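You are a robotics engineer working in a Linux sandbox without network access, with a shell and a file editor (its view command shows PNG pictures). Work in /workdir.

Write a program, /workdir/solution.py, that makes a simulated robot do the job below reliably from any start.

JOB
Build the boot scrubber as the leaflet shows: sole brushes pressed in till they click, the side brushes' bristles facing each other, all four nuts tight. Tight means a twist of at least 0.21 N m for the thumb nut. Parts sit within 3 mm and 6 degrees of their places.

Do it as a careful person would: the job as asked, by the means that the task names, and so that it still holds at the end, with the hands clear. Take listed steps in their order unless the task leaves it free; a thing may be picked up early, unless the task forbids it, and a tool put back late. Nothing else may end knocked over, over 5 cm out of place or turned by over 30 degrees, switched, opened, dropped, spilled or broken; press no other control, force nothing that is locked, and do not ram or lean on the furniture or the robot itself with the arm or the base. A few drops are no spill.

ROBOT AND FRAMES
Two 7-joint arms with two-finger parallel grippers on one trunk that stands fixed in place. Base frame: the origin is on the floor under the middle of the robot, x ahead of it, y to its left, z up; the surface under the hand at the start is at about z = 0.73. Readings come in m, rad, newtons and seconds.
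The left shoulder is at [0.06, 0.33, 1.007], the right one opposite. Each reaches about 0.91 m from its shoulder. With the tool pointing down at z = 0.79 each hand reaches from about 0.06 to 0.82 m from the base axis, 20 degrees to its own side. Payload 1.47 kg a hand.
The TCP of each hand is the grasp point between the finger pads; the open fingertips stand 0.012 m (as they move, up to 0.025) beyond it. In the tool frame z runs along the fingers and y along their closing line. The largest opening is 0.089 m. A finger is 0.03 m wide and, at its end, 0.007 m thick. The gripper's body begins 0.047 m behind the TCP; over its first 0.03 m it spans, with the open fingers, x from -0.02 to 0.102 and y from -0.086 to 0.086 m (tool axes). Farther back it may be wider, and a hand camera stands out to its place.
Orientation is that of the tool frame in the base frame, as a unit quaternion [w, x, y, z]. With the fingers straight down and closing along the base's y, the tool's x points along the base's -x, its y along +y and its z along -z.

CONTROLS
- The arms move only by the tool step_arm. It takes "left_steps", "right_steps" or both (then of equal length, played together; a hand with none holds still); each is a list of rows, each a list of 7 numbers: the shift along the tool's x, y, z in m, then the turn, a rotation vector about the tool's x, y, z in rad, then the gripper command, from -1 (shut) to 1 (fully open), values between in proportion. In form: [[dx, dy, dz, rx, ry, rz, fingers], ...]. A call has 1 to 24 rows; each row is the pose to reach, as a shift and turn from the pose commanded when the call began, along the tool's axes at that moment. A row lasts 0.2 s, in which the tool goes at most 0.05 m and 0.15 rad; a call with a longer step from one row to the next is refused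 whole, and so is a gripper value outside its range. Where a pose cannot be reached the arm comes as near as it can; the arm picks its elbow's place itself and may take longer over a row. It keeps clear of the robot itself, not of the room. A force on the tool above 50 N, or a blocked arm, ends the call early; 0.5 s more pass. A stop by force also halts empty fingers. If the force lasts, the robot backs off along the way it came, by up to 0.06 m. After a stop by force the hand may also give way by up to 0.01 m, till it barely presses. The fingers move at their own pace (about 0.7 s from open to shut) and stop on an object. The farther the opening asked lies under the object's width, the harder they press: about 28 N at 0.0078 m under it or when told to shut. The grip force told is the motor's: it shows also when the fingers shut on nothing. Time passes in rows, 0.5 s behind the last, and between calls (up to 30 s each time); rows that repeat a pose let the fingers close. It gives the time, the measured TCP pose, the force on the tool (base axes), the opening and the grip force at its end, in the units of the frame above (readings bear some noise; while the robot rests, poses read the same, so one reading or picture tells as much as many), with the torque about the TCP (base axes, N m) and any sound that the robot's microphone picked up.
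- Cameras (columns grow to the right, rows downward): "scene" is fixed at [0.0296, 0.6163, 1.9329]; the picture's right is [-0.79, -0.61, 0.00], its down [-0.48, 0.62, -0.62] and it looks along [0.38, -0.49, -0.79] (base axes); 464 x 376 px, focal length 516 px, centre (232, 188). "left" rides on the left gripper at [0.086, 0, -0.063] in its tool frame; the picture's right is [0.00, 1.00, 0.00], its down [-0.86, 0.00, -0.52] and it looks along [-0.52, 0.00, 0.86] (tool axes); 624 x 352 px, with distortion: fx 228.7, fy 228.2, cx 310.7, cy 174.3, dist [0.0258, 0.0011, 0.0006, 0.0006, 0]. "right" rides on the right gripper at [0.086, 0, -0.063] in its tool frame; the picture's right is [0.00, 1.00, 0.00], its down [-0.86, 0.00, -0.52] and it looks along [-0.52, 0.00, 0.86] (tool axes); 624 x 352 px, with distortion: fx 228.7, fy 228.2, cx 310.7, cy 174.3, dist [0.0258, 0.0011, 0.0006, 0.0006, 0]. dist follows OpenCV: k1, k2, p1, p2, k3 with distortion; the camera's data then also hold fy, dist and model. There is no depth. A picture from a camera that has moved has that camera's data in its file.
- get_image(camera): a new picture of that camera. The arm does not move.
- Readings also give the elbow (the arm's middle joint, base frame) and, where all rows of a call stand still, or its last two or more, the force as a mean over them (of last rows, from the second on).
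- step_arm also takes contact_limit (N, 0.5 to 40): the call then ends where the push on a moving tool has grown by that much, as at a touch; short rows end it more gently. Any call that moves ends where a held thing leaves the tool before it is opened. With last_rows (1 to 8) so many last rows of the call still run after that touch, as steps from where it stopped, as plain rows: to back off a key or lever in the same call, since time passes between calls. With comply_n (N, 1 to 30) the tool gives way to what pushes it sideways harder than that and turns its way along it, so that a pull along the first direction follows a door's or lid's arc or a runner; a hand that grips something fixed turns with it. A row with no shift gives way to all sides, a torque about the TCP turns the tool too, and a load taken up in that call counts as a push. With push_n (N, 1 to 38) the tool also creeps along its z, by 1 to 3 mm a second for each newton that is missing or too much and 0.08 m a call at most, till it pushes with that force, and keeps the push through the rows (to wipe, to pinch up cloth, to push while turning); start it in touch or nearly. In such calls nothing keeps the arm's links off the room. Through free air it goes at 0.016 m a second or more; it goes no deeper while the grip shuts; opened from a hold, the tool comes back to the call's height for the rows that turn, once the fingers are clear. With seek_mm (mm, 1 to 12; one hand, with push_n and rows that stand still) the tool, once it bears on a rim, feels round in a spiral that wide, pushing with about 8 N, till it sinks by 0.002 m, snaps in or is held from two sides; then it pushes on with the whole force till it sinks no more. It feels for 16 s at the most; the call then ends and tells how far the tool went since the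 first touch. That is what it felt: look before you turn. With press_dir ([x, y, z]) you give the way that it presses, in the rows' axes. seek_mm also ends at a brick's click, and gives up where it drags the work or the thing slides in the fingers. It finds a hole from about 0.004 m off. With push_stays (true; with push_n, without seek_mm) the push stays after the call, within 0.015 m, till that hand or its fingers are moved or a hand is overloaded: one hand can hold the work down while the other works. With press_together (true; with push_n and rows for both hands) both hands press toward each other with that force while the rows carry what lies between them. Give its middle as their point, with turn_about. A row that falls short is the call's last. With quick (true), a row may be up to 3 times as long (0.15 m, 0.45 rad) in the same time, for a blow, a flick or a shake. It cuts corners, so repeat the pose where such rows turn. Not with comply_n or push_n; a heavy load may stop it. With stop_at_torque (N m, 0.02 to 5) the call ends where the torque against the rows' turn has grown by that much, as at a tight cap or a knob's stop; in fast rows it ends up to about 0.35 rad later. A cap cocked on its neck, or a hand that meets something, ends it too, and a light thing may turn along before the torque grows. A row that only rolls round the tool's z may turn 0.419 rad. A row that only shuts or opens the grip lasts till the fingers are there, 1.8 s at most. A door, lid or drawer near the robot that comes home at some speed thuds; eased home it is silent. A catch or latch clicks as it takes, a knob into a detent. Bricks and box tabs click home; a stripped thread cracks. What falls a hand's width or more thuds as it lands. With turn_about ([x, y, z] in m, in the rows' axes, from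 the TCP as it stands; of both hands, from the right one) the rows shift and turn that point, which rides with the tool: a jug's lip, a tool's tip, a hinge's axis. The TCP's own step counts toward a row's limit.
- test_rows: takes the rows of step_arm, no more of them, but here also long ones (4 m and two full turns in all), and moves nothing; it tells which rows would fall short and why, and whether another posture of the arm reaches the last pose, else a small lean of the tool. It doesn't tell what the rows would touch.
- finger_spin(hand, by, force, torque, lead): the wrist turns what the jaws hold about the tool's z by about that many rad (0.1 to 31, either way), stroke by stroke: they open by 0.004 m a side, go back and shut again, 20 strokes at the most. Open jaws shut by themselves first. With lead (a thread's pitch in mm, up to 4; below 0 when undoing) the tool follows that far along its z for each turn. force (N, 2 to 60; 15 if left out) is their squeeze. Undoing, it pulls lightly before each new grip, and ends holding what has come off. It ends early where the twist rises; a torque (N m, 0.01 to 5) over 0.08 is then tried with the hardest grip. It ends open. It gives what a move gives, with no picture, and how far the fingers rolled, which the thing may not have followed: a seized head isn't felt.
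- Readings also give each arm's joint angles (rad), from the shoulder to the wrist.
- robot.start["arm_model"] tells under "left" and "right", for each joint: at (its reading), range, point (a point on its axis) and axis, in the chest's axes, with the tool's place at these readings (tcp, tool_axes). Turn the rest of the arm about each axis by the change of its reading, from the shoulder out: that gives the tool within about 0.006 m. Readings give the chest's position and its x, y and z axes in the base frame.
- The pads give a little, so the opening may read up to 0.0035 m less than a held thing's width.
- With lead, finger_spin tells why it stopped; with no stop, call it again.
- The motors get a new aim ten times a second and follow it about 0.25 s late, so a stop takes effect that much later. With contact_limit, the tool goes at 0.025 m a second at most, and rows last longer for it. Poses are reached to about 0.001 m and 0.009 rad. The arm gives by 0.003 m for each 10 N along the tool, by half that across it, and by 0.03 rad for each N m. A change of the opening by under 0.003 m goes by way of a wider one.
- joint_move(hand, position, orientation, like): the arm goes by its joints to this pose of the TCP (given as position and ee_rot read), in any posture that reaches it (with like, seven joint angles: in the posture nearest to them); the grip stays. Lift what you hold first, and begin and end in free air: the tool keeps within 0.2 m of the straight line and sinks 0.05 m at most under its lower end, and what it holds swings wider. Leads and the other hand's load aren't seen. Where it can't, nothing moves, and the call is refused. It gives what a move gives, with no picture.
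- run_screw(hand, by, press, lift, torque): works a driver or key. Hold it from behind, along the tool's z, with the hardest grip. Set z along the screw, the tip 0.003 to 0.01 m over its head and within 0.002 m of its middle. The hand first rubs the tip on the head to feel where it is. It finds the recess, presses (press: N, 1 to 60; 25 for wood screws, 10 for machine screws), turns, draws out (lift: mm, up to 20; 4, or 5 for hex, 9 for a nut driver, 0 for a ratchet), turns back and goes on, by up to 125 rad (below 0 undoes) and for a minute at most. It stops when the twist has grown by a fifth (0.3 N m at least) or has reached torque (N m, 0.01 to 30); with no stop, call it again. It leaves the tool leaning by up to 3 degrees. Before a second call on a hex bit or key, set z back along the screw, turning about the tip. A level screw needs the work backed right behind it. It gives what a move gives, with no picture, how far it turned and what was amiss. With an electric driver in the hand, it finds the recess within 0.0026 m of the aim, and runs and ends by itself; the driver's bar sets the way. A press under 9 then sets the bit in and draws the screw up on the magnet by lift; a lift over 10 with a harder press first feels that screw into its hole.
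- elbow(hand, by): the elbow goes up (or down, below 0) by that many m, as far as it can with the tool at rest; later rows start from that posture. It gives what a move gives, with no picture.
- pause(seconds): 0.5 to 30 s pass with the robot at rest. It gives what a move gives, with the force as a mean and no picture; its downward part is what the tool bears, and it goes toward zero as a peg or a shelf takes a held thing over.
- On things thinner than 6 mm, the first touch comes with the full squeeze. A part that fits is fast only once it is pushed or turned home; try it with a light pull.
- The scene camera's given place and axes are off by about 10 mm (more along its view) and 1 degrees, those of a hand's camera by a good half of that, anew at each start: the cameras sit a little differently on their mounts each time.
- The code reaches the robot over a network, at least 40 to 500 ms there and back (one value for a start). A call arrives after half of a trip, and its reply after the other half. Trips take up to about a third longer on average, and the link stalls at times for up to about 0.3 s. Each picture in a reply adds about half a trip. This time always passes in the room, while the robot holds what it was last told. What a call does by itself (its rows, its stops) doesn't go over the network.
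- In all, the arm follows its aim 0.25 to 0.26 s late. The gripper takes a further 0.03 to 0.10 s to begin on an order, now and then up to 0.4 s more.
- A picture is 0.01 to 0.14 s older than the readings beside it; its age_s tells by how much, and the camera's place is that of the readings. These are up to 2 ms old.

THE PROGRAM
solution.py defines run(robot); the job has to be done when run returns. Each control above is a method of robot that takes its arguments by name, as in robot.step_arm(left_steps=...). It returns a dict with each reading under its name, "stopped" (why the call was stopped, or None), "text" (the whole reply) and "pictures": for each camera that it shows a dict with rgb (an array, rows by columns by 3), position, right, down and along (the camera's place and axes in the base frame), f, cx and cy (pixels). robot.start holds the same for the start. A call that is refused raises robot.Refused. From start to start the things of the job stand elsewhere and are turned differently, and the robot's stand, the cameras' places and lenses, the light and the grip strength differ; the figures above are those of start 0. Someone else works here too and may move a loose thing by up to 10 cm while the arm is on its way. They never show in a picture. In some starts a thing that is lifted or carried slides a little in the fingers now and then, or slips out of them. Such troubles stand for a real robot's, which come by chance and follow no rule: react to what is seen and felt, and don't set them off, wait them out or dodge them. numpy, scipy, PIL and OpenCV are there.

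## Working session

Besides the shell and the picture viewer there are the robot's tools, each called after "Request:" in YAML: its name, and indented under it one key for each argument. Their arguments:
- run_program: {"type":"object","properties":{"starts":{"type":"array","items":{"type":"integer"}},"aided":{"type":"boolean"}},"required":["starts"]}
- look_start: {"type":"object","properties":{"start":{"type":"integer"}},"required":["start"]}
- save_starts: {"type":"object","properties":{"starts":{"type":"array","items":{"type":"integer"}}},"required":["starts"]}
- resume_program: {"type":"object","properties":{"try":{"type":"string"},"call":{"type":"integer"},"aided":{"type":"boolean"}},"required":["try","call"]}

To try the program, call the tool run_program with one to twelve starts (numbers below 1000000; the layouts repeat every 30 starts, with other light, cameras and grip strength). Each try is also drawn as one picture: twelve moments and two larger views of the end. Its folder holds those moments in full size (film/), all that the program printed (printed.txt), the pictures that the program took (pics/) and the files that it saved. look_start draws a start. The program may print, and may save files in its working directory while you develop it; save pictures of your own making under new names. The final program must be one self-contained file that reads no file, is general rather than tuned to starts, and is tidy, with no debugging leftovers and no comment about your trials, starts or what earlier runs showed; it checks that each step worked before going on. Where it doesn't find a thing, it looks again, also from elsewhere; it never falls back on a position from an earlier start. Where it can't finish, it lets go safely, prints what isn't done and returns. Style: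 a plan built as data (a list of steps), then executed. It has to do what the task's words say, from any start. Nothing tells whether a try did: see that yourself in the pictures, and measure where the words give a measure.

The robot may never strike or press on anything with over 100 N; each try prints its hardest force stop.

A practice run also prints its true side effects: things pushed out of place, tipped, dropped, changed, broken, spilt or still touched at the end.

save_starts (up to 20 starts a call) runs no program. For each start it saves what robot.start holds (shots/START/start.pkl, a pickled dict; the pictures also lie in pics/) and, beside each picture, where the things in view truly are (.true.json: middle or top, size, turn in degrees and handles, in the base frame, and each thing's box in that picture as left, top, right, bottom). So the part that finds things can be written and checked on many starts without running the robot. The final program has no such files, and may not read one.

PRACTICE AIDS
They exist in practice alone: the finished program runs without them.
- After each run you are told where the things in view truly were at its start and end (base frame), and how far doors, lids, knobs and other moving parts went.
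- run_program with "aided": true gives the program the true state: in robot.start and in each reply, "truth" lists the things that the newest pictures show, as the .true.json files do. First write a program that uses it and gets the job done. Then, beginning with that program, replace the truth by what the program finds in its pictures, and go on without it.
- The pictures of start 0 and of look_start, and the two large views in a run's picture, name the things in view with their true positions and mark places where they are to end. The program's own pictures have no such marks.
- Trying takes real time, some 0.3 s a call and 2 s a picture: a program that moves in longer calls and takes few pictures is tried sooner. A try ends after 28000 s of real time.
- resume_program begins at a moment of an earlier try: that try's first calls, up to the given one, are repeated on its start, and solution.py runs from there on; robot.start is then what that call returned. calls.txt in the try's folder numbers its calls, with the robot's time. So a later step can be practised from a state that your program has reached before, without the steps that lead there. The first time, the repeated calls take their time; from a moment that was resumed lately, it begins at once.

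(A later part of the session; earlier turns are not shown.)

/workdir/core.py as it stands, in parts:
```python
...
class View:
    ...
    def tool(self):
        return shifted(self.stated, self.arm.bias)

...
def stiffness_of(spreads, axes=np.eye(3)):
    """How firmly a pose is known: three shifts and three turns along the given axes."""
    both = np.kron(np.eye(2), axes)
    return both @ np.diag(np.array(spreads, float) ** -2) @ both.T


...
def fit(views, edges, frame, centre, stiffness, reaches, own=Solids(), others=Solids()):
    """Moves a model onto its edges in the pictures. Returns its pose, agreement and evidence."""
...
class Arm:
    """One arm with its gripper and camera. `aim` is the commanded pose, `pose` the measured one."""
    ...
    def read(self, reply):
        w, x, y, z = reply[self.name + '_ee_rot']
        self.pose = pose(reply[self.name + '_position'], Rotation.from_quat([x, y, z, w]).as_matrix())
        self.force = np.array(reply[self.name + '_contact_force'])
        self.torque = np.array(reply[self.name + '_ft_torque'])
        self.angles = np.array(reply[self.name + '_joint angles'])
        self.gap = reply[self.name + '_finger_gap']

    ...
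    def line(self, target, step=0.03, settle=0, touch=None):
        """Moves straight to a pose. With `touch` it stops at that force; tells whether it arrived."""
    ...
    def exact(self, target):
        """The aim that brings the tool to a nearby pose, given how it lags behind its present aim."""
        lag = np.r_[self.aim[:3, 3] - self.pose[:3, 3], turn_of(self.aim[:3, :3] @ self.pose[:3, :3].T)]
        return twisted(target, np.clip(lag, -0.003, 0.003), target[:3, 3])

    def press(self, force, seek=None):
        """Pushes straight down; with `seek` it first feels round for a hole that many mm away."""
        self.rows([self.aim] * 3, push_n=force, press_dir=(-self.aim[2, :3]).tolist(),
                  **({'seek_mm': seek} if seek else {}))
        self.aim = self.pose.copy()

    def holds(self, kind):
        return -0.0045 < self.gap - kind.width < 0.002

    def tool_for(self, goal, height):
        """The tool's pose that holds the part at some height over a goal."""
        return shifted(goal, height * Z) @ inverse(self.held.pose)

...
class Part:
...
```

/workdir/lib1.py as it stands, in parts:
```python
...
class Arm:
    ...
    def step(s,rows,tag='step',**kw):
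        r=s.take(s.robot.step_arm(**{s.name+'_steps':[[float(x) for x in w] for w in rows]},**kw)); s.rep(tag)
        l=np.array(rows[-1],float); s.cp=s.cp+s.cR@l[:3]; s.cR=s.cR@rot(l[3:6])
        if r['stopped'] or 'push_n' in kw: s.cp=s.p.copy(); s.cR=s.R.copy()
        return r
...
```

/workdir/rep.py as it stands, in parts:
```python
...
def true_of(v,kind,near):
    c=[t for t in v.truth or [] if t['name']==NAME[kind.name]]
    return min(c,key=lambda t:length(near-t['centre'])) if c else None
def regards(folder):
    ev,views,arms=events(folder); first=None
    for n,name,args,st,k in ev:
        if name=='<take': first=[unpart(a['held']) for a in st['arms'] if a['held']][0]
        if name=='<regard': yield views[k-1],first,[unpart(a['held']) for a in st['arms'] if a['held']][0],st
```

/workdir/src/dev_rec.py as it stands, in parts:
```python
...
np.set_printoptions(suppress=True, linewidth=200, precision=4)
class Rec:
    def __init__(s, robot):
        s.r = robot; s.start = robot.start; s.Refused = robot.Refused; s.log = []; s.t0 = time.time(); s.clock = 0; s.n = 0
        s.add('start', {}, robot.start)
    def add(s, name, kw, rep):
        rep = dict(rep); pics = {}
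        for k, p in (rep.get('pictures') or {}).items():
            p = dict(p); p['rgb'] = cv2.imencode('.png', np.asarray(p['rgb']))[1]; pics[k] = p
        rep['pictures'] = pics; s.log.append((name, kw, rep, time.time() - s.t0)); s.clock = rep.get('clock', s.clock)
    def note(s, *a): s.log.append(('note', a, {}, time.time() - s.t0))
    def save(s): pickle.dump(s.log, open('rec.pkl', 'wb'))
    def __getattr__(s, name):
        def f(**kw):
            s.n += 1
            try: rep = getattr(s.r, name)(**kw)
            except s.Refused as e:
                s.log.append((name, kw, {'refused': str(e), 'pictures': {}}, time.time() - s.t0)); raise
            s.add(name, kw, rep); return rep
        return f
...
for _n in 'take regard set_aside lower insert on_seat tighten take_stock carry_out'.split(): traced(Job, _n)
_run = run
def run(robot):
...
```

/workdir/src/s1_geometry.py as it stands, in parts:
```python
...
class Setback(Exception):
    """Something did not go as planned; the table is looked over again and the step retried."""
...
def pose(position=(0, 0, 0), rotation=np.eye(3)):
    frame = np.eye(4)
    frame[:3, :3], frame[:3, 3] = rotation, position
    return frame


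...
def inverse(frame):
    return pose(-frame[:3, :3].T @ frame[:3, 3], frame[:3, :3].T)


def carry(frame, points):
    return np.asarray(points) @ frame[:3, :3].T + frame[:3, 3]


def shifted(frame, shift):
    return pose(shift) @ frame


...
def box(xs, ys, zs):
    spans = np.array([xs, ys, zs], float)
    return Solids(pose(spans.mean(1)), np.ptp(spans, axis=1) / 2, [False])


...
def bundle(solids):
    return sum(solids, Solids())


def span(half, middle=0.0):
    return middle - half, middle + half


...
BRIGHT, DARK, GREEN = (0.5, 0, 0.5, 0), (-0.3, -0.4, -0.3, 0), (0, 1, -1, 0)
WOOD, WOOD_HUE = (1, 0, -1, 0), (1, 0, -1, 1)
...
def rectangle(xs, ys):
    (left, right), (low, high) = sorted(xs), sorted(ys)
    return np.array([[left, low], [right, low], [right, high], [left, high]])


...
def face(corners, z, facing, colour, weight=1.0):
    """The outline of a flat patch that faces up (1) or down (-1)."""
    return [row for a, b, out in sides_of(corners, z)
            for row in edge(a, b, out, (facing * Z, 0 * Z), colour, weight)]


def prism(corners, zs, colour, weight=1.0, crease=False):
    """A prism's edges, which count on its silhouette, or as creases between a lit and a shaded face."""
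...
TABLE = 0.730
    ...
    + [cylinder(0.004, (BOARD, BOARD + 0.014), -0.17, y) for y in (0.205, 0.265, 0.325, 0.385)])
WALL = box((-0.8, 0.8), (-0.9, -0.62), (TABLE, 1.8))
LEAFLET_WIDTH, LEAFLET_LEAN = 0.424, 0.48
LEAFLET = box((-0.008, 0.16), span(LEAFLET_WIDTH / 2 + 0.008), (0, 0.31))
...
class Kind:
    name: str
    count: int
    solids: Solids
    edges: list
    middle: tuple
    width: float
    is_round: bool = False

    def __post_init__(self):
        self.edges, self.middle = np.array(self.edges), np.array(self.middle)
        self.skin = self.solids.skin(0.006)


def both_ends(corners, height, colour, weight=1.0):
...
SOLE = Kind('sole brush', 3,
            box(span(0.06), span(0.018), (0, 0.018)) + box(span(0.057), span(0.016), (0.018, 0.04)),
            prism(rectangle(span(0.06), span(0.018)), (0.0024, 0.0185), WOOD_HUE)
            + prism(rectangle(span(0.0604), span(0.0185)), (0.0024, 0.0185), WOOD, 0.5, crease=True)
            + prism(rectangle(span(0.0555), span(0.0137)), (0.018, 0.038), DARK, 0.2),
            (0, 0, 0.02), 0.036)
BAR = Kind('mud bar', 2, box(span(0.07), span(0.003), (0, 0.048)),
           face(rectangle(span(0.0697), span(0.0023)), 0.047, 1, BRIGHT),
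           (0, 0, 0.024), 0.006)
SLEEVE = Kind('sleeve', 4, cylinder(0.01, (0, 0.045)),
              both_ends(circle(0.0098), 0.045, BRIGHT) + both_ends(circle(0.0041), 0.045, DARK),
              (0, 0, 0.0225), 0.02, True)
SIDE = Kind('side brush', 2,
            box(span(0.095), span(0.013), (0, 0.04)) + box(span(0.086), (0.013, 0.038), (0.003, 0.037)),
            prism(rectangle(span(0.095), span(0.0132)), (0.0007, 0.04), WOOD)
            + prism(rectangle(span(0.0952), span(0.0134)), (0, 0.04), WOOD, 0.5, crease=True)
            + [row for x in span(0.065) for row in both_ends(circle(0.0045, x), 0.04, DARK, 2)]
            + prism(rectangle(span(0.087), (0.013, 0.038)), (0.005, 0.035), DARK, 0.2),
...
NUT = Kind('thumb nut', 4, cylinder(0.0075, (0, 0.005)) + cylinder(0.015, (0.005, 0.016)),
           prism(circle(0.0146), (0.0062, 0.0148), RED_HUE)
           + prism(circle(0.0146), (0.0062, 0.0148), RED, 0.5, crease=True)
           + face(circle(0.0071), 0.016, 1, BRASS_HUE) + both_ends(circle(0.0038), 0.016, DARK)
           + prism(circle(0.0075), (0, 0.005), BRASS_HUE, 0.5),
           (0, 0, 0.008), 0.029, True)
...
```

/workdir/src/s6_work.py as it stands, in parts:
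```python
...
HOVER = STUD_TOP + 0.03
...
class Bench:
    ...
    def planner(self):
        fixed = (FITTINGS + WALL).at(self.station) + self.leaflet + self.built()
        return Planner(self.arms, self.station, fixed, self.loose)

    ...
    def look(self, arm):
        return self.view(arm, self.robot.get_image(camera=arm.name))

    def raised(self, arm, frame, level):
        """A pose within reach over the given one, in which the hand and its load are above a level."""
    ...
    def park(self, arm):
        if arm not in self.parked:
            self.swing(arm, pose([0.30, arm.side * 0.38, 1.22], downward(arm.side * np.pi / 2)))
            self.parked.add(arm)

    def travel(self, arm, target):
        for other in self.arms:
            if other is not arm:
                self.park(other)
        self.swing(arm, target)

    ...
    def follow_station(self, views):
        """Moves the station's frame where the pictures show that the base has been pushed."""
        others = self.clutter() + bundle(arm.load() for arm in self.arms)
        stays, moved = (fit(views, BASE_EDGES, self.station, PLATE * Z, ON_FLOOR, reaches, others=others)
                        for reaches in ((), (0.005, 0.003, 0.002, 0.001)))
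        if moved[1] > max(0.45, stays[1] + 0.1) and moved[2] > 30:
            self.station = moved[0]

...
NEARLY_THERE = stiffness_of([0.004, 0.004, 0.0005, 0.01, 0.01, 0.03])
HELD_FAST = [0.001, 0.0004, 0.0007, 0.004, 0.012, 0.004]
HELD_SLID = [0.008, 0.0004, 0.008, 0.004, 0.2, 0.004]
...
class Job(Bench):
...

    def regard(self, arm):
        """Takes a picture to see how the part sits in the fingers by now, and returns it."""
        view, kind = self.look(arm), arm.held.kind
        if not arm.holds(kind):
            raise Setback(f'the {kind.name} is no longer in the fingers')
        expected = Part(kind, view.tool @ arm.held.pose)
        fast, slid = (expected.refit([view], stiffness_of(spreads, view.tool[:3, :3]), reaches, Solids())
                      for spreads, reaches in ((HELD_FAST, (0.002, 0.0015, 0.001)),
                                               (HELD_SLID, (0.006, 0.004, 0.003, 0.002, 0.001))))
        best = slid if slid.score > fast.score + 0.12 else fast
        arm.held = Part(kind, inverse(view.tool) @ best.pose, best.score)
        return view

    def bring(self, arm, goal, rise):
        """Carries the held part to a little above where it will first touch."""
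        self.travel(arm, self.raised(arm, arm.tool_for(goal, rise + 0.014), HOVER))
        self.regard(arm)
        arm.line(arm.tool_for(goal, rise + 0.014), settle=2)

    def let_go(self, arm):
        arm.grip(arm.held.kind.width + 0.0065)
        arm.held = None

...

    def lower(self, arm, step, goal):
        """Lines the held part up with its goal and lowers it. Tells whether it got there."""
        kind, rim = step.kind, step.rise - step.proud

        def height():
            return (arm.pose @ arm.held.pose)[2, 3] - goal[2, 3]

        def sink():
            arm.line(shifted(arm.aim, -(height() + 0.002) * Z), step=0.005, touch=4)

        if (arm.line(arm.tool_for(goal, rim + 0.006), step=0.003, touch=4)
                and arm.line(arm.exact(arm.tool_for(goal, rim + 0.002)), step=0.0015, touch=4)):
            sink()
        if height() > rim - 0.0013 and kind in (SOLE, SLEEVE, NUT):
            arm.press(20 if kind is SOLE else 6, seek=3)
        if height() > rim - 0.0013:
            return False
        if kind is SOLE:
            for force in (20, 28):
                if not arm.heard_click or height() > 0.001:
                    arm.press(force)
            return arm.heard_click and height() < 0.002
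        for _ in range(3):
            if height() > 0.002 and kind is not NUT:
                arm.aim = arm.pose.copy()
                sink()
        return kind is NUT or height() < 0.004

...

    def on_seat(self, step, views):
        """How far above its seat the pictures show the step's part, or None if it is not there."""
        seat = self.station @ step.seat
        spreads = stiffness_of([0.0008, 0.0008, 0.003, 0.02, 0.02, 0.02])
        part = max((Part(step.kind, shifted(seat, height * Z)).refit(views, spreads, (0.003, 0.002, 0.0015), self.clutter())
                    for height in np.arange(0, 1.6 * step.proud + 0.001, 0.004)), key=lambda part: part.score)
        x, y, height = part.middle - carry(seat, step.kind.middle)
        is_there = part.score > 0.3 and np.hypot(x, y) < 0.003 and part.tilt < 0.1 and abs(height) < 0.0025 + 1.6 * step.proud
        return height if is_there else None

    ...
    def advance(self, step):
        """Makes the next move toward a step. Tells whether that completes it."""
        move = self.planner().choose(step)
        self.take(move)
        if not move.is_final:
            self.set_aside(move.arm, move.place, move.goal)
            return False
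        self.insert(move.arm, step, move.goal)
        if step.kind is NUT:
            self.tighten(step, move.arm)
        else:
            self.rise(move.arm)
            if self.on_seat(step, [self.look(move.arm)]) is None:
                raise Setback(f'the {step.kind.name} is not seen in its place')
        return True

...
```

```bash
cd /workdir; python - <<'E'
p='src/s1_geometry.py'; s=open(p).read()
s=s.replace("WALL = box((-0.8, 0.8), (-0.9, -0.62), (TABLE, 1.8))\n","""WALLS = bundle([box((-0.8, 0.8), (-0.9, -0.605), (TABLE, 1.8)), box(span(0.35), (-0.62, -0.55), (0.995, 1.065)),
                box((0.56, 0.8), span(0.9), (TABLE, 1.8))])
""")
s=s.replace("""    is_round: bool = False

    def __post_init__(self):
        self.edges, self.middle = np.array(self.edges), np.array(self.middle)
""","""    is_round: bool = False
    close_edges: list = None  # for the close view of the part between the fingers

    def __post_init__(self):
        self.close_edges = np.array(self.close_edges or self.edges)
        self.edges, self.middle = np.array(self.edges), np.array(self.middle)
""")
s=s.replace("            (0, 0, 0.02), 0.036)","            (0, 0, 0.02), 0.036, close_edges=prism(rectangle(span(0.06), span(0.018)), (0.0004, 0.0176), WOOD_HUE))")
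s=s.replace("           (0, 0, 0.024), 0.006)","           (0, 0, 0.024), 0.006, close_edges=face(rectangle(span(0.07), span(0.003)), 0.046, 1, BRIGHT))")
open(p,'w').write(s)
p='src/s6_work.py'; s=open(p).read()
s=s.replace("FITTINGS + WALL)","FITTINGS + WALLS)")
a=s.index('HELD_FAST ='); b=s.index('TWIST,')
s=s[:a]+'''IN_HAND = [0.003, 0.0005, 1e-5, 0.003, 1e-4, 0.004]
NUDGES = 0.0007 * np.array([0 * X, 0 * X, Y, -Y, X, -X, X + Y, -X - Y, X - Y, Y - X, 2 * Y, -2 * Y])
'''+s[b:]
a=s.index('    def regard('); b=s.index('    def let_go(')
s=s[:a]+'''    def regard(self, arm):
        """Takes a picture to see just where the part sits in the fingers, and returns it."""
        view, kind = self.look(arm), arm.held.kind
        frame, score, _ = fit([view], kind.close_edges, view.tool @ arm.held.pose, kind.middle,
                              stiffness_of(IN_HAND, view.tool[:3, :3]), (0.0035, 0.002, 0.0015, 0.001), kind.solids)
        shift = carry(inverse(view.tool) @ frame, kind.middle) - arm.held.middle
        arm.held = Part(kind, shifted(arm.held.pose, shift * X), score)
        return view

    def bring(self, arm, goal, rim):
        """Carries the held part to a little above where it will first touch."""
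        self.travel(arm, self.raised(arm, arm.tool_for(goal, rim + 0.03), HOVER))
        arm.line(arm.tool_for(goal, rim + 0.03))
        arm.line(arm.tool_for(goal, rim + 0.012), step=0.004, settle=1, touch=3)
        if not arm.holds(arm.held.kind):
            raise Setback(f'the {arm.held.kind.name} is no longer in the fingers')

'''+s[b:]
a=s.index('    def lower('); b=s.index('    def on_seat(')
s=s[:a]+'''    def lower(self, arm, kind, goal, rim):
        """Lines the held part up with its goal and lowers it. Tells whether it went in."""
        def height():
            return (arm.pose @ arm.held.pose)[2, 3] - goal[2, 3]

        if arm.line(arm.exact(arm.tool_for(goal, rim + 0.002)), step=0.0015, touch=3):
            arm.line(shifted(arm.aim, (rim - 0.0035 - height()) * Z), step=0.001, touch=2.5)
        if height() > rim - 0.0013 and kind in (SOLE, SLEEVE, NUT):
            arm.press(20 if kind is SOLE else 6, seek=3)
        if height() < rim - 0.0013 and kind is NUT:
            return True
        if height() < rim - 0.0013 and kind is SOLE:
            arm.press(20)
            if not arm.heard_click:
                arm.press(28)
        last = rim + 0.001
        while 0.001 < height() < last - 0.0025 and kind is not SOLE:
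            last = height()
            arm.line(shifted(arm.aim, -(last + 0.002) * Z), step=0.005, touch=4)
            arm.aim = arm.pose.copy()
        if arm.heard_click if kind is SOLE else height() < rim / 2:
            return True
        arm.line(shifted(arm.aim, max(rim + 0.006 - height(), 0.003) * Z), step=0.003)
        return False

    def insert(self, arm, step, goal):
        goal, rim = inverse(self.station) @ goal, step.rise - step.proud
        self.bring(arm, self.station @ goal, rim)
        self.follow_station([self.regard(arm)])
        arm.line(arm.tool_for(self.station @ goal, rim + 0.006), step=0.002, touch=3)
        for nudge in NUDGES if step.kind in (BAR, SIDE) else NUDGES[:2]:
            if self.lower(arm, step.kind, self.station @ shifted(goal, nudge), rim):
                return self.let_go(arm)
        raise Setback(f'the {step.kind.name} does not go in')

'''+s[b:]
s=s.replace("""                self.regard(arm)
                self.set_aside""","""                self.set_aside""")
s=s.replace("pose([0.30, arm.side * 0.38, 1.22]","pose([0.30, arm.side * 0.36, 1.22]")
open(p,'w').write(s)
p='src/dev_rec.py'; s=open(p).read()
s=s.replace("            s.n += 1\n","            s.n += 1\n            if s.clock > CAP: raise RuntimeError('cap')\n")
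s=s.replace("class Rec:","CAP = 1400\nclass Rec:")
s=s.replace("_run = run","""_rows = Arm.rows
def rows(self, targets, **o):
    self.robot.aim = targets[-1]; return _rows(self, targets, **o)
Arm.rows = rows
_run = run""")
s=s.replace("rep = dict(rep); pics = {}","rep = dict(rep); pics = {}; rep['aim'] = s.__dict__.get('aim')")
open(p,'w').write(s)
E
sed -i 's/+WALL+/+WALLS+/' t_plan.py
python - <<'E'
from rep import *
for f in ('runs/009_start12','runs/009_start13'):
  for v,first,held,st in regards(f):
    P=Part(first.kind,v.tool@first.pose); t=true_of(v,first.kind,P.middle); kind=first.kind
    if t['tilt']: continue
    e=v.tool[:3,:3].T@(t['centre']-P.middle)*1e3
    F,sc,n=fit([v],kind.close_edges,P.pose,kind.middle,stiffness_of(IN_HAND,v.tool[:3,:3]),(0.0035,0.002,0.0015,0.001),kind.solids)
    print(v.n,kind.name,'true',e.round(1),'fit',((carry(inverse(v.tool)@F,kind.middle)-first.middle)*1e3).round(2),round(sc,2),round(n))
E
python t_plan.py 22 16
```

```text
48 sole brush true [-1.2  0.5  0.7] fit [-0.77 -0.45 -0.  ] 0.7 20
50 sole brush true [-0.9  0.7  0.5] fit [-0.56 -0.11 -0.  ] 0.56 20
66 mud bar true [-2.4 -0.1 -0.4] fit [-2.36  0.15 -0.  ] 0.75 28
68 mud bar true [-2.  -0.5 -0.5] fit [-2.37  0.19 -0.  ] 0.89 28
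129 mud bar true [-0.9 -0.3 -0.3] fit [-0.48  0.16 -0.  ] 0.79 28
131 mud bar true [-0.8  0.1  0.1] fit [-0.51  0.21 -0.  ] 0.84 30
205 mud bar true [-7.5  0.  -0.4] fit [-2.34  0.13 -0.  ] 0.82 28
267 mud bar true [-7.8  0.  -1.1] fit [-0.    0.13 -0.  ] 0.58 30
269 mud bar true [-8.  -0.3 -0.6] fit [-2.37  0.16 -0.  ] 0.78 28
337 mud bar true [ 1.  -0.1 -0.3] fit [ 0.91  0.08 -0.  ] 0.73 30
339 mud bar true [0.9 0.1 0.1] fit [ 0.93  0.12 -0.  ] 0.75 30
48 sole brush true [-1.   0.3 -0. ] fit [-0.58 -0.13 -0.  ] 0.67 20
50 sole brush true [-1.5  0.1  0.5] fit [-0.35 -0.23 -0.  ] 0.55 20
66 mud bar true [-0.8 -0.3 -0.5] fit [-0.9  -0.02 -0.  ] 0.8 28
138 mud bar true [-1.1 -0.5 -0.2] fit [-0.8  0.  -0. ] 0.77 28
238 mud bar true [-0.8  0.   0.2] fit [-0.62 -0.18 -0.  ] 0.46 32
240 mud bar true [-0.7  0.4 -0.1] fit [-0.63 -0.22 -0.  ] 0.59 32
256 sleeve true [-0.1  0.2 -0.6] fit [-0.37  0.04 -0.  ] 0.65 28
258 sleeve true [-0.2  0.1  0.2] fit [-0.34  0.06 -0.  ] 0.65 28
22 15 [0.515 0.095] soL0.6 soL0.6 soL0.1 muL0.2 muL0.4 slL1.1 slL1.1 slL1.2 slL1.2 siR0.5 siR0.2 thL0.0 thL0.0 thL0.2 thR0.5>L0.0 37s
16 15 [0.565 0.045] soL0.6 soL0.6 soL0.1 muR0.2 muR1.0 slL1.1 slL1.1 slL1.1 slL1.1 siR0.5 siR0.6 thL0.3 thR0.1 thR0.8 thR0.0 23s
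```

```bash
cd /workdir; ls; ls src runs; wc -l src/*; cat build.py; cat src/s1_geometry.py
```

```text
ba0.py
build.py
cal0.pkl
cal0.py
col0.py
core.py
dump.py
geo.py
lib0.py
lib1.py
mont.py
off.py
pics
rep.py
runs
shots
show.py
solution.py
src
start0
t_cal.py
t_cover.py
t_grip.py
t_leaf.py
t_leaf2.py
t_leaf3.py
t_parts.py
t_plan.py
t_reg.py
truth.py
v
runs:
003_start20
004_start0
005_start0
005_start17
005_start8
006_start0
007_start19
007_start24
007_start28
007_start4
008_start0
008_start1
008_start10
008_start11
008_start2
008_start3
008_start4
008_start5
008_start6
008_start7
008_start8
008_start9
009_start12
009_start13

src:
dev_collect.py
dev_nospin.py
dev_rec.py
dev_short.py
s1_geometry.py
s2_vision.py
s3_arm.py
s4_parts.py
s5_plan.py
s6_work.py
   26 src/dev_collect.py
    4 src/dev_nospin.py
   58 src/dev_rec.py
    1 src/dev_short.py
  366 src/s1_geometry.py
  247 src/s2_vision.py
  160 src/s3_arm.py
  207 src/s4_parts.py
  263 src/s5_plan.py
  377 src/s6_work.py
 1709 total
import sys
core=['s1_geometry','s2_vision','s3_arm','s4_parts','s5_plan','s6_work']
import os
def text(names): return ''.join(open(f'/workdir/src/{n}.py').read() for n in names if os.path.exists(f'/workdir/src/{n}.py'))
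open('/workdir/core.py','w').write(text(core))
if __name__=='__main__' and len(sys.argv)>1:
    open('/workdir/solution.py','w').write(text(core+[a for a in sys.argv[1:] if a!='final']))
"""Builds the boot scrubber in the order of its leaflet.

Both hand cameras are first calibrated on the scrubber's base. The loose parts are then found by
their colours and fitted with edge models. PLAN lists the fifteen fittings; for each one a part,
an arm and a grasp are chosen, and every step is checked by sight or by feel before the next.
"""
import contextlib
import functools
import itertools
from dataclasses import dataclass

import cv2
import numpy as np
from scipy import ndimage
from scipy.spatial.transform import Rotation


class Setback(Exception):
    """Something did not go as planned; the table is looked over again and the step retried."""


# ------------------------------------------------------------------------------------ poses

X, Y, Z = np.eye(3)


def turn(vector):
    return cv2.Rodrigues(np.asarray(vector, float))[0]


def turn_of(matrix):
    return Rotation.from_matrix(matrix[:3, :3]).as_rotvec()


def pose(position=(0, 0, 0), rotation=np.eye(3)):
    frame = np.eye(4)
    frame[:3, :3], frame[:3, 3] = rotation, position
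    return frame


def spin(vector):
    return pose(rotation=turn(vector))


def inverse(frame):
    return pose(-frame[:3, :3].T @ frame[:3, 3], frame[:3, :3].T)


def carry(frame, points):
    return np.asarray(points) @ frame[:3, :3].T + frame[:3, 3]


def shifted(frame, shift):
    return pose(shift) @ frame


def twisted(frame, twist, centre):
    """The frame turned about a point by twist[3:] and shifted by twist[:3]."""
    return pose(centre + twist[:3]) @ spin(twist[3:]) @ pose(-centre) @ frame


def between(first, second, share):
    step = inverse(first) @ second
    return first @ pose(share * step[:3, 3], turn(share * turn_of(step)))


def downward(yaw, pitch=0.0):
    """Tool orientation with the fingers down; a positive pitch lifts the camera."""
    return turn(yaw * Z) @ turn(pitch * Y) @ np.diag([-1.0, 1.0, -1.0])


def length(vectors):
    return np.linalg.norm(vectors, axis=-1)


def unit(vectors):
    return vectors / np.maximum(length(vectors), 1e-12)[..., None]


def angle(first, second):
    return float(np.arccos(np.clip(first @ second, -1, 1)))


def ramp(values, low, high):
    return np.clip((values - low) / (high - low), 0, 1)


# ----------------------------------------------------------------------------------- solids

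class Solids:
    """A bundle of boxes and cylinders, for clearances and for lines of sight."""

    def __init__(self, frames=(), halves=(), rounds=()):
        self.frames = np.reshape(frames, (-1, 4, 4))
        self.halves = np.reshape(halves, (-1, 3))
        self.rounds = np.array(rounds, bool)

    def __add__(self, other):
        return Solids(np.r_[self.frames, other.frames], np.r_[self.halves, other.halves],
                      np.r_[self.rounds, other.rounds])

    def at(self, frame):
        return Solids(frame @ self.frames, self.halves, self.rounds)

    def grown(self, margin):
        return Solids(self.frames, self.halves + margin, self.rounds)

    def _local(self, points):
        return (points[None] - self.frames[:, None, :3, 3]) @ self.frames[:, :3, :3]

    def _distances(self, points):
        local = self._local(points)
        over = np.abs(local) - self.halves[:, None]
        radial = np.hypot(local[self.rounds, :, 0], local[self.rounds, :, 1])
        over[self.rounds, :, 0] = radial - self.halves[self.rounds, :1]
        over[self.rounds, :, 1] = -1
        return length(np.maximum(over, 0)) + np.minimum(over.max(2), 0)

    def near(self, point, radius):
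        keep = self._distances(np.array([point]))[:, 0] < radius
        return Solids(self.frames[keep], self.halves[keep], self.rounds[keep])

    def distance(self, points):
        """Signed distance of each point from the nearest solid."""
        return self._distances(points).min(0, initial=1.0)

    def hide(self, eye, points):
        """Which points cannot be seen from the eye."""
        origin = self._local(eye[None])
        ray = self._local(points) - origin + 1e-12
        first, second = (self.halves[:, None] - origin) / ray, (-self.halves[:, None] - origin) / ray
        enter, leave = np.minimum(first, second).max(2), np.maximum(first, second).min(2)
        origin, ray = origin[self.rounds, :, :2], ray[self.rounds, :, :2]
        nearest = np.clip(-(origin * ray).sum(2) / (ray * ray).sum(2), enter[self.rounds], leave[self.rounds])
        hit = (enter < leave) & (enter > 0) & (enter < 1)
        hit[self.rounds] &= length(origin + np.minimum(nearest, 1)[..., None] * ray) < self.halves[self.rounds, :1]
        return hit.any(0)

    def skin(self, spacing):
        """Points that cover the surfaces."""
        clouds = []
        for frame, half, is_round in zip(self.frames, self.halves, self.rounds):
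            axes = [np.linspace(-1, 1, 1 + int(np.ceil(2 * h / spacing))) for h in half]
            cloud = np.stack(np.meshgrid(*axes), -1).reshape(-1, 3)
            cloud = cloud[np.abs(cloud).max(1) == 1]
            if is_round:
                cloud[:, :2] = unit(cloud[:, :2]) * np.abs(cloud[:, :2]).max(1)[:, None]
            clouds.append(carry(frame, cloud * half))
        return np.concatenate(clouds)


def box(xs, ys, zs):
    spans = np.array([xs, ys, zs], float)
    return Solids(pose(spans.mean(1)), np.ptp(spans, axis=1) / 2, [False])


def cylinder(radius, zs, x=0.0, y=0.0):
    return Solids(pose([x, y, np.mean(zs)]), [radius, radius, np.ptp(zs) / 2], [True])


def beam(first, second, across, width, thickness):
    """A box from one point to another, `width` wide in the direction `across`."""
    first, second = np.array(first, float), np.array(second, float)
    along = unit(second - first)
    across = unit(across - along * (across @ along))
    frame = pose((first + second) / 2, np.c_[across, np.cross(along, across), along])
    return Solids(frame, [width / 2, thickness / 2, length(second - first) / 2], [False])


def bundle(solids):
    return sum(solids, Solids())


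def span(half, middle=0.0):
    return middle - half, middle + half


# ------------------------------------------------------------------------------ edge models

# Weights of red, green and blue whose sum is higher inside an outline than outside it;
# a 1 at the end asks for the hue alone, whatever the shade.
BRIGHT, DARK, GREEN = (0.5, 0, 0.5, 0), (-0.3, -0.4, -0.3, 0), (0, 1, -1, 0)
WOOD, WOOD_HUE = (1, 0, -1, 0), (1, 0, -1, 1)
RED, RED_HUE, BRASS_HUE = (1, 0, 0, 0), (1, -1, 0, 1), (-1, 1, 0, 1)


def rectangle(xs, ys):
    (left, right), (low, high) = sorted(xs), sorted(ys)
    return np.array([[left, low], [right, low], [right, high], [left, high]])


def circle(radius, x=0.0, y=0.0):
    sides = 24 if radius > 0.006 else 16
    angles = np.arange(sides) * 2 * np.pi / sides
    return np.c_[np.cos(angles), np.sin(angles)] * radius / np.cos(np.pi / sides) + [x, y]


def edge(first, second, out, faces, colour, weight, crease=False):
    """Rows of: point, tangent, outward direction, both face normals, colour, weight, crease."""
    count = max(1, round(length(second - first) / 0.004))
    rest = np.r_[unit(second - first), unit(out), faces[0], faces[1], colour, weight, crease]
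    return [np.r_[first + (second - first) * (k + 0.5) / count, rest] for k in range(count)]


def sides_of(corners, z):
    corners = np.c_[corners, np.full(len(corners), z)]
    return [(a, b, np.cross(unit(b - a), Z)) for a, b in zip(corners, np.roll(corners, -1, 0))]


def face(corners, z, facing, colour, weight=1.0):
    """The outline of a flat patch that faces up (1) or down (-1)."""
    return [row for a, b, out in sides_of(corners, z)
            for row in edge(a, b, out, (facing * Z, 0 * Z), colour, weight)]


def prism(corners, zs, colour, weight=1.0, crease=False):
    """A prism's edges, which count on its silhouette, or as creases between a lit and a shaded face."""
    sides, rise, rows = sides_of(corners, zs[0]), (zs[1] - zs[0]) * Z, []
    for (a, b, out), (_, _, beyond) in zip(sides, sides[1:] + sides[:1]):
        rows += edge(a, b, out - Z, (out, -Z), colour, weight, crease)
        rows += edge(a + rise, b + rise, out + Z, (out, Z), colour, weight, crease)
        rows += edge(b, b + rise, out + beyond, (out, beyond), colour, weight, crease)
    return rows


def turned(rows, frame):
    rows = np.array(rows)
    vectors = rows[:, 3:15].reshape(-1, 4, 3) @ frame[:3, :3].T
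    return list(np.c_[carry(frame, rows[:, :3]), vectors.reshape(-1, 12), rows[:, 15:]])


# ------------------------------------------------------------------------------ the gripper

OPEN = 0.0889
CAMERA_TILT = np.arcsin(0.5175)
CAMERA = pose([0.086, 0, -0.0632], turn(-CAMERA_TILT * Y) @ turn(np.pi / 2 * Z))
HAND = bundle([
    box(span(0.028), span(0.053), (-0.078, -0.047)), box(span(0.037), span(0.054), (-0.16, -0.078)),
    box((-0.058, -0.03), span(0.015), (-0.125, -0.077)), cylinder(0.05, (-0.29, -0.16)),
    beam([0.083, 0, -0.069], [0.101, 0, -0.094], Y, 0.03, 0.026),
    beam([0.09, 0, -0.089], [0.037, 0, -0.121], Y, 0.016, 0.012)])
HAND_SKIN = HAND.skin(0.014)


def fingertip(gap):
    """How far the fingertips stand beyond the TCP; they swing on a link."""
    return np.sqrt(0.055 ** 2 - (gap / 2 - 0.0081) ** 2) - 0.030


def fingers(gap):
    half, tip = gap / 2, fingertip(gap)
    knee = [0, np.interp(half, [0, 0.018, 0.0445], [0.047, 0.063, 0.080]),
            np.interp(half, [0, 0.018, 0.0445], [-0.041, -0.048, -0.060])]
    finger = bundle([
        box(span(0.016), (half, half + 0.007), (tip - 0.009, tip)),
        box(span(0.016), (half, half + 0.0135), (tip - 0.042, tip - 0.008)),
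        beam([0, half + 0.008, tip - 0.042], [0, 0.02 + 0.35 * (half - 0.008), -0.05], X, 0.028, 0.013),
        beam([0, half + 0.009, tip - 0.048], knee, X, 0.014, 0.014),
        beam(knee, [0, 0.05, -0.085], X, 0.014, 0.016)])
    return finger + finger.at(spin(np.pi * Z))


@functools.cache
def finger_skin_of(millimetres):
    return fingers(millimetres / 1000).skin(0.0065)


def finger_skin(gap):
    return finger_skin_of(round(1000 * gap))


# ------------------------------------------------------------------------------ the station
# Its frame lies on the floor under the middle of the scrubber's base.

TABLE = 0.730
BOARD = TABLE + 0.012
PLATE = BOARD + 0.010
STUD_TOP = PLATE + 0.099
BOARD_SPAN = (-0.215, 0.145), span(0.44)
PLATE_SPAN = span(0.135), span(0.12)
POCKETS = (-0.062, 0.0, 0.062)
SLOTS = (-0.12, 0.12)
STUDS = [(x, y) for y in (0.092, -0.092) for x in (0.065, -0.065)]


def bracket(x, y, inner, wall, reach):
    """The three walls of a U that opens toward the middle of the base."""
    end, outer = y + np.sign(y) * wall, inner + wall
    return [((x - outer, x + outer), (y, end))] + [
        ((x + side * inner, x + side * outer), (y - np.sign(y) * reach, y)) for side in (-1, 1)]


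POCKET_WALLS = [w for x in POCKETS for y in span(0.0605) for w in bracket(x, y, 0.0185, 0.003, 0.030)]
SLOT_WALLS = [w for x in SLOTS for y in span(0.0705) for w in bracket(x, y, 0.0035, 0.004, 0.020)]
POCKET_TOP, SLOT_TOP = PLATE + 0.0075, PLATE + 0.0195
BASE_EDGES = np.array(
    [row for w in POCKET_WALLS for row in face(rectangle(*w), POCKET_TOP, 1, BRIGHT)]
    + [row for w in SLOT_WALLS for row in face(rectangle(*w), SLOT_TOP, 1, BRIGHT)]
    + prism(rectangle(*PLATE_SPAN), (BOARD, PLATE), GREEN, 0.3))
STUD_SOLIDS = bundle(cylinder(0.004, (PLATE, STUD_TOP), x, y) for x, y in STUDS)
FLOORS = bundle([box((-0.25, 0.6), (-0.62, 0.8), (TABLE - 0.04, TABLE)),
                 box(*BOARD_SPAN, (TABLE, BOARD)), box(*PLATE_SPAN, (BOARD, PLATE))])
FITTINGS = bundle(
    [box(*w, (PLATE, POCKET_TOP)) for w in POCKET_WALLS] + [box(*w, (PLATE, SLOT_TOP)) for w in SLOT_WALLS]
    + [box(BOARD_SPAN[0], span(0.006, y), (BOARD, BOARD + 0.014)) for y in span(0.434)]
    + [box(span(0.011, x), span(0.017, y), (BOARD, BOARD + 0.014))
       for x in (-0.105, -0.035) for y in span(0.062, -0.30)]
    + [cylinder(0.004, (BOARD, BOARD + 0.014), -0.17, y) for y in (0.205, 0.265, 0.325, 0.385)])
WALLS = bundle([box((-0.8, 0.8), (-0.9, -0.605), (TABLE, 1.8)), box(span(0.35), (-0.62, -0.55), (0.995, 1.065)),
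                box((0.56, 0.8), span(0.9), (TABLE, 1.8))])
LEAFLET_WIDTH, LEAFLET_LEAN = 0.424, 0.48
LEAFLET = box((-0.008, 0.16), span(LEAFLET_WIDTH / 2 + 0.008), (0, 0.31))
TRUNK = bundle([box((-0.2, 0.16), span(0.45), (0.6, 0.75))]
               + [cylinder(0.08, (0.75, 1.08), 0.06, y) for y in span(0.33)])


# -------------------------------------------------------------------------------- the parts
# A part's frame lies in the middle of its underside, x along it and z up, as it is fitted.

@dataclass(eq=False)
class Kind:
    name: str
    count: int
    solids: Solids
    edges: list
    middle: tuple
    width: float
    is_round: bool = False
    close_edges: list = None  # for the close view of the part between the fingers

    def __post_init__(self):
        self.close_edges = np.array(self.close_edges or self.edges)
        self.edges, self.middle = np.array(self.edges), np.array(self.middle)
        self.skin = self.solids.skin(0.006)


def both_ends(corners, height, colour, weight=1.0):
    return face(corners, height, 1, colour, weight) + face(corners, 0, -1, colour, weight)


SOLE = Kind('sole brush', 3,
            box(span(0.06), span(0.018), (0, 0.018)) + box(span(0.057), span(0.016), (0.018, 0.04)),
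            prism(rectangle(span(0.06), span(0.018)), (0.0024, 0.0185), WOOD_HUE)
            + prism(rectangle(span(0.0604), span(0.0185)), (0.0024, 0.0185), WOOD, 0.5, crease=True)
            + prism(rectangle(span(0.0555), span(0.0137)), (0.018, 0.038), DARK, 0.2),
            (0, 0, 0.02), 0.036, close_edges=prism(rectangle(span(0.06), span(0.018)), (0.0004, 0.0176), WOOD_HUE))
BAR = Kind('mud bar', 2, box(span(0.07), span(0.003), (0, 0.048)),
           face(rectangle(span(0.0697), span(0.0023)), 0.047, 1, BRIGHT),
           (0, 0, 0.024), 0.006, close_edges=face(rectangle(span(0.07), span(0.003)), 0.046, 1, BRIGHT))
SLEEVE = Kind('sleeve', 4, cylinder(0.01, (0, 0.045)),
              both_ends(circle(0.0098), 0.045, BRIGHT) + both_ends(circle(0.0041), 0.045, DARK),
              (0, 0, 0.0225), 0.02, True)
SIDE = Kind('side brush', 2,
            box(span(0.095), span(0.013), (0, 0.04)) + box(span(0.086), (0.013, 0.038), (0.003, 0.037)),
            prism(rectangle(span(0.095), span(0.0132)), (0.0007, 0.04), WOOD)
            + prism(rectangle(span(0.0952), span(0.0134)), (0, 0.04), WOOD, 0.5, crease=True)
            + [row for x in span(0.065) for row in both_ends(circle(0.0045, x), 0.04, DARK, 2)]
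            + prism(rectangle(span(0.087), (0.013, 0.038)), (0.005, 0.035), DARK, 0.2),
            (0, 0.0125, 0.02), 0.051)
NUT = Kind('thumb nut', 4, cylinder(0.0075, (0, 0.005)) + cylinder(0.015, (0.005, 0.016)),
           prism(circle(0.0146), (0.0062, 0.0148), RED_HUE)
           + prism(circle(0.0146), (0.0062, 0.0148), RED, 0.5, crease=True)
           + face(circle(0.0071), 0.016, 1, BRASS_HUE) + both_ends(circle(0.0038), 0.016, DARK)
           + prism(circle(0.0075), (0, 0.005), BRASS_HUE, 0.5),
           (0, 0, 0.008), 0.029, True)
KINDS = (SOLE, BAR, SLEEVE, SIDE, NUT)
```

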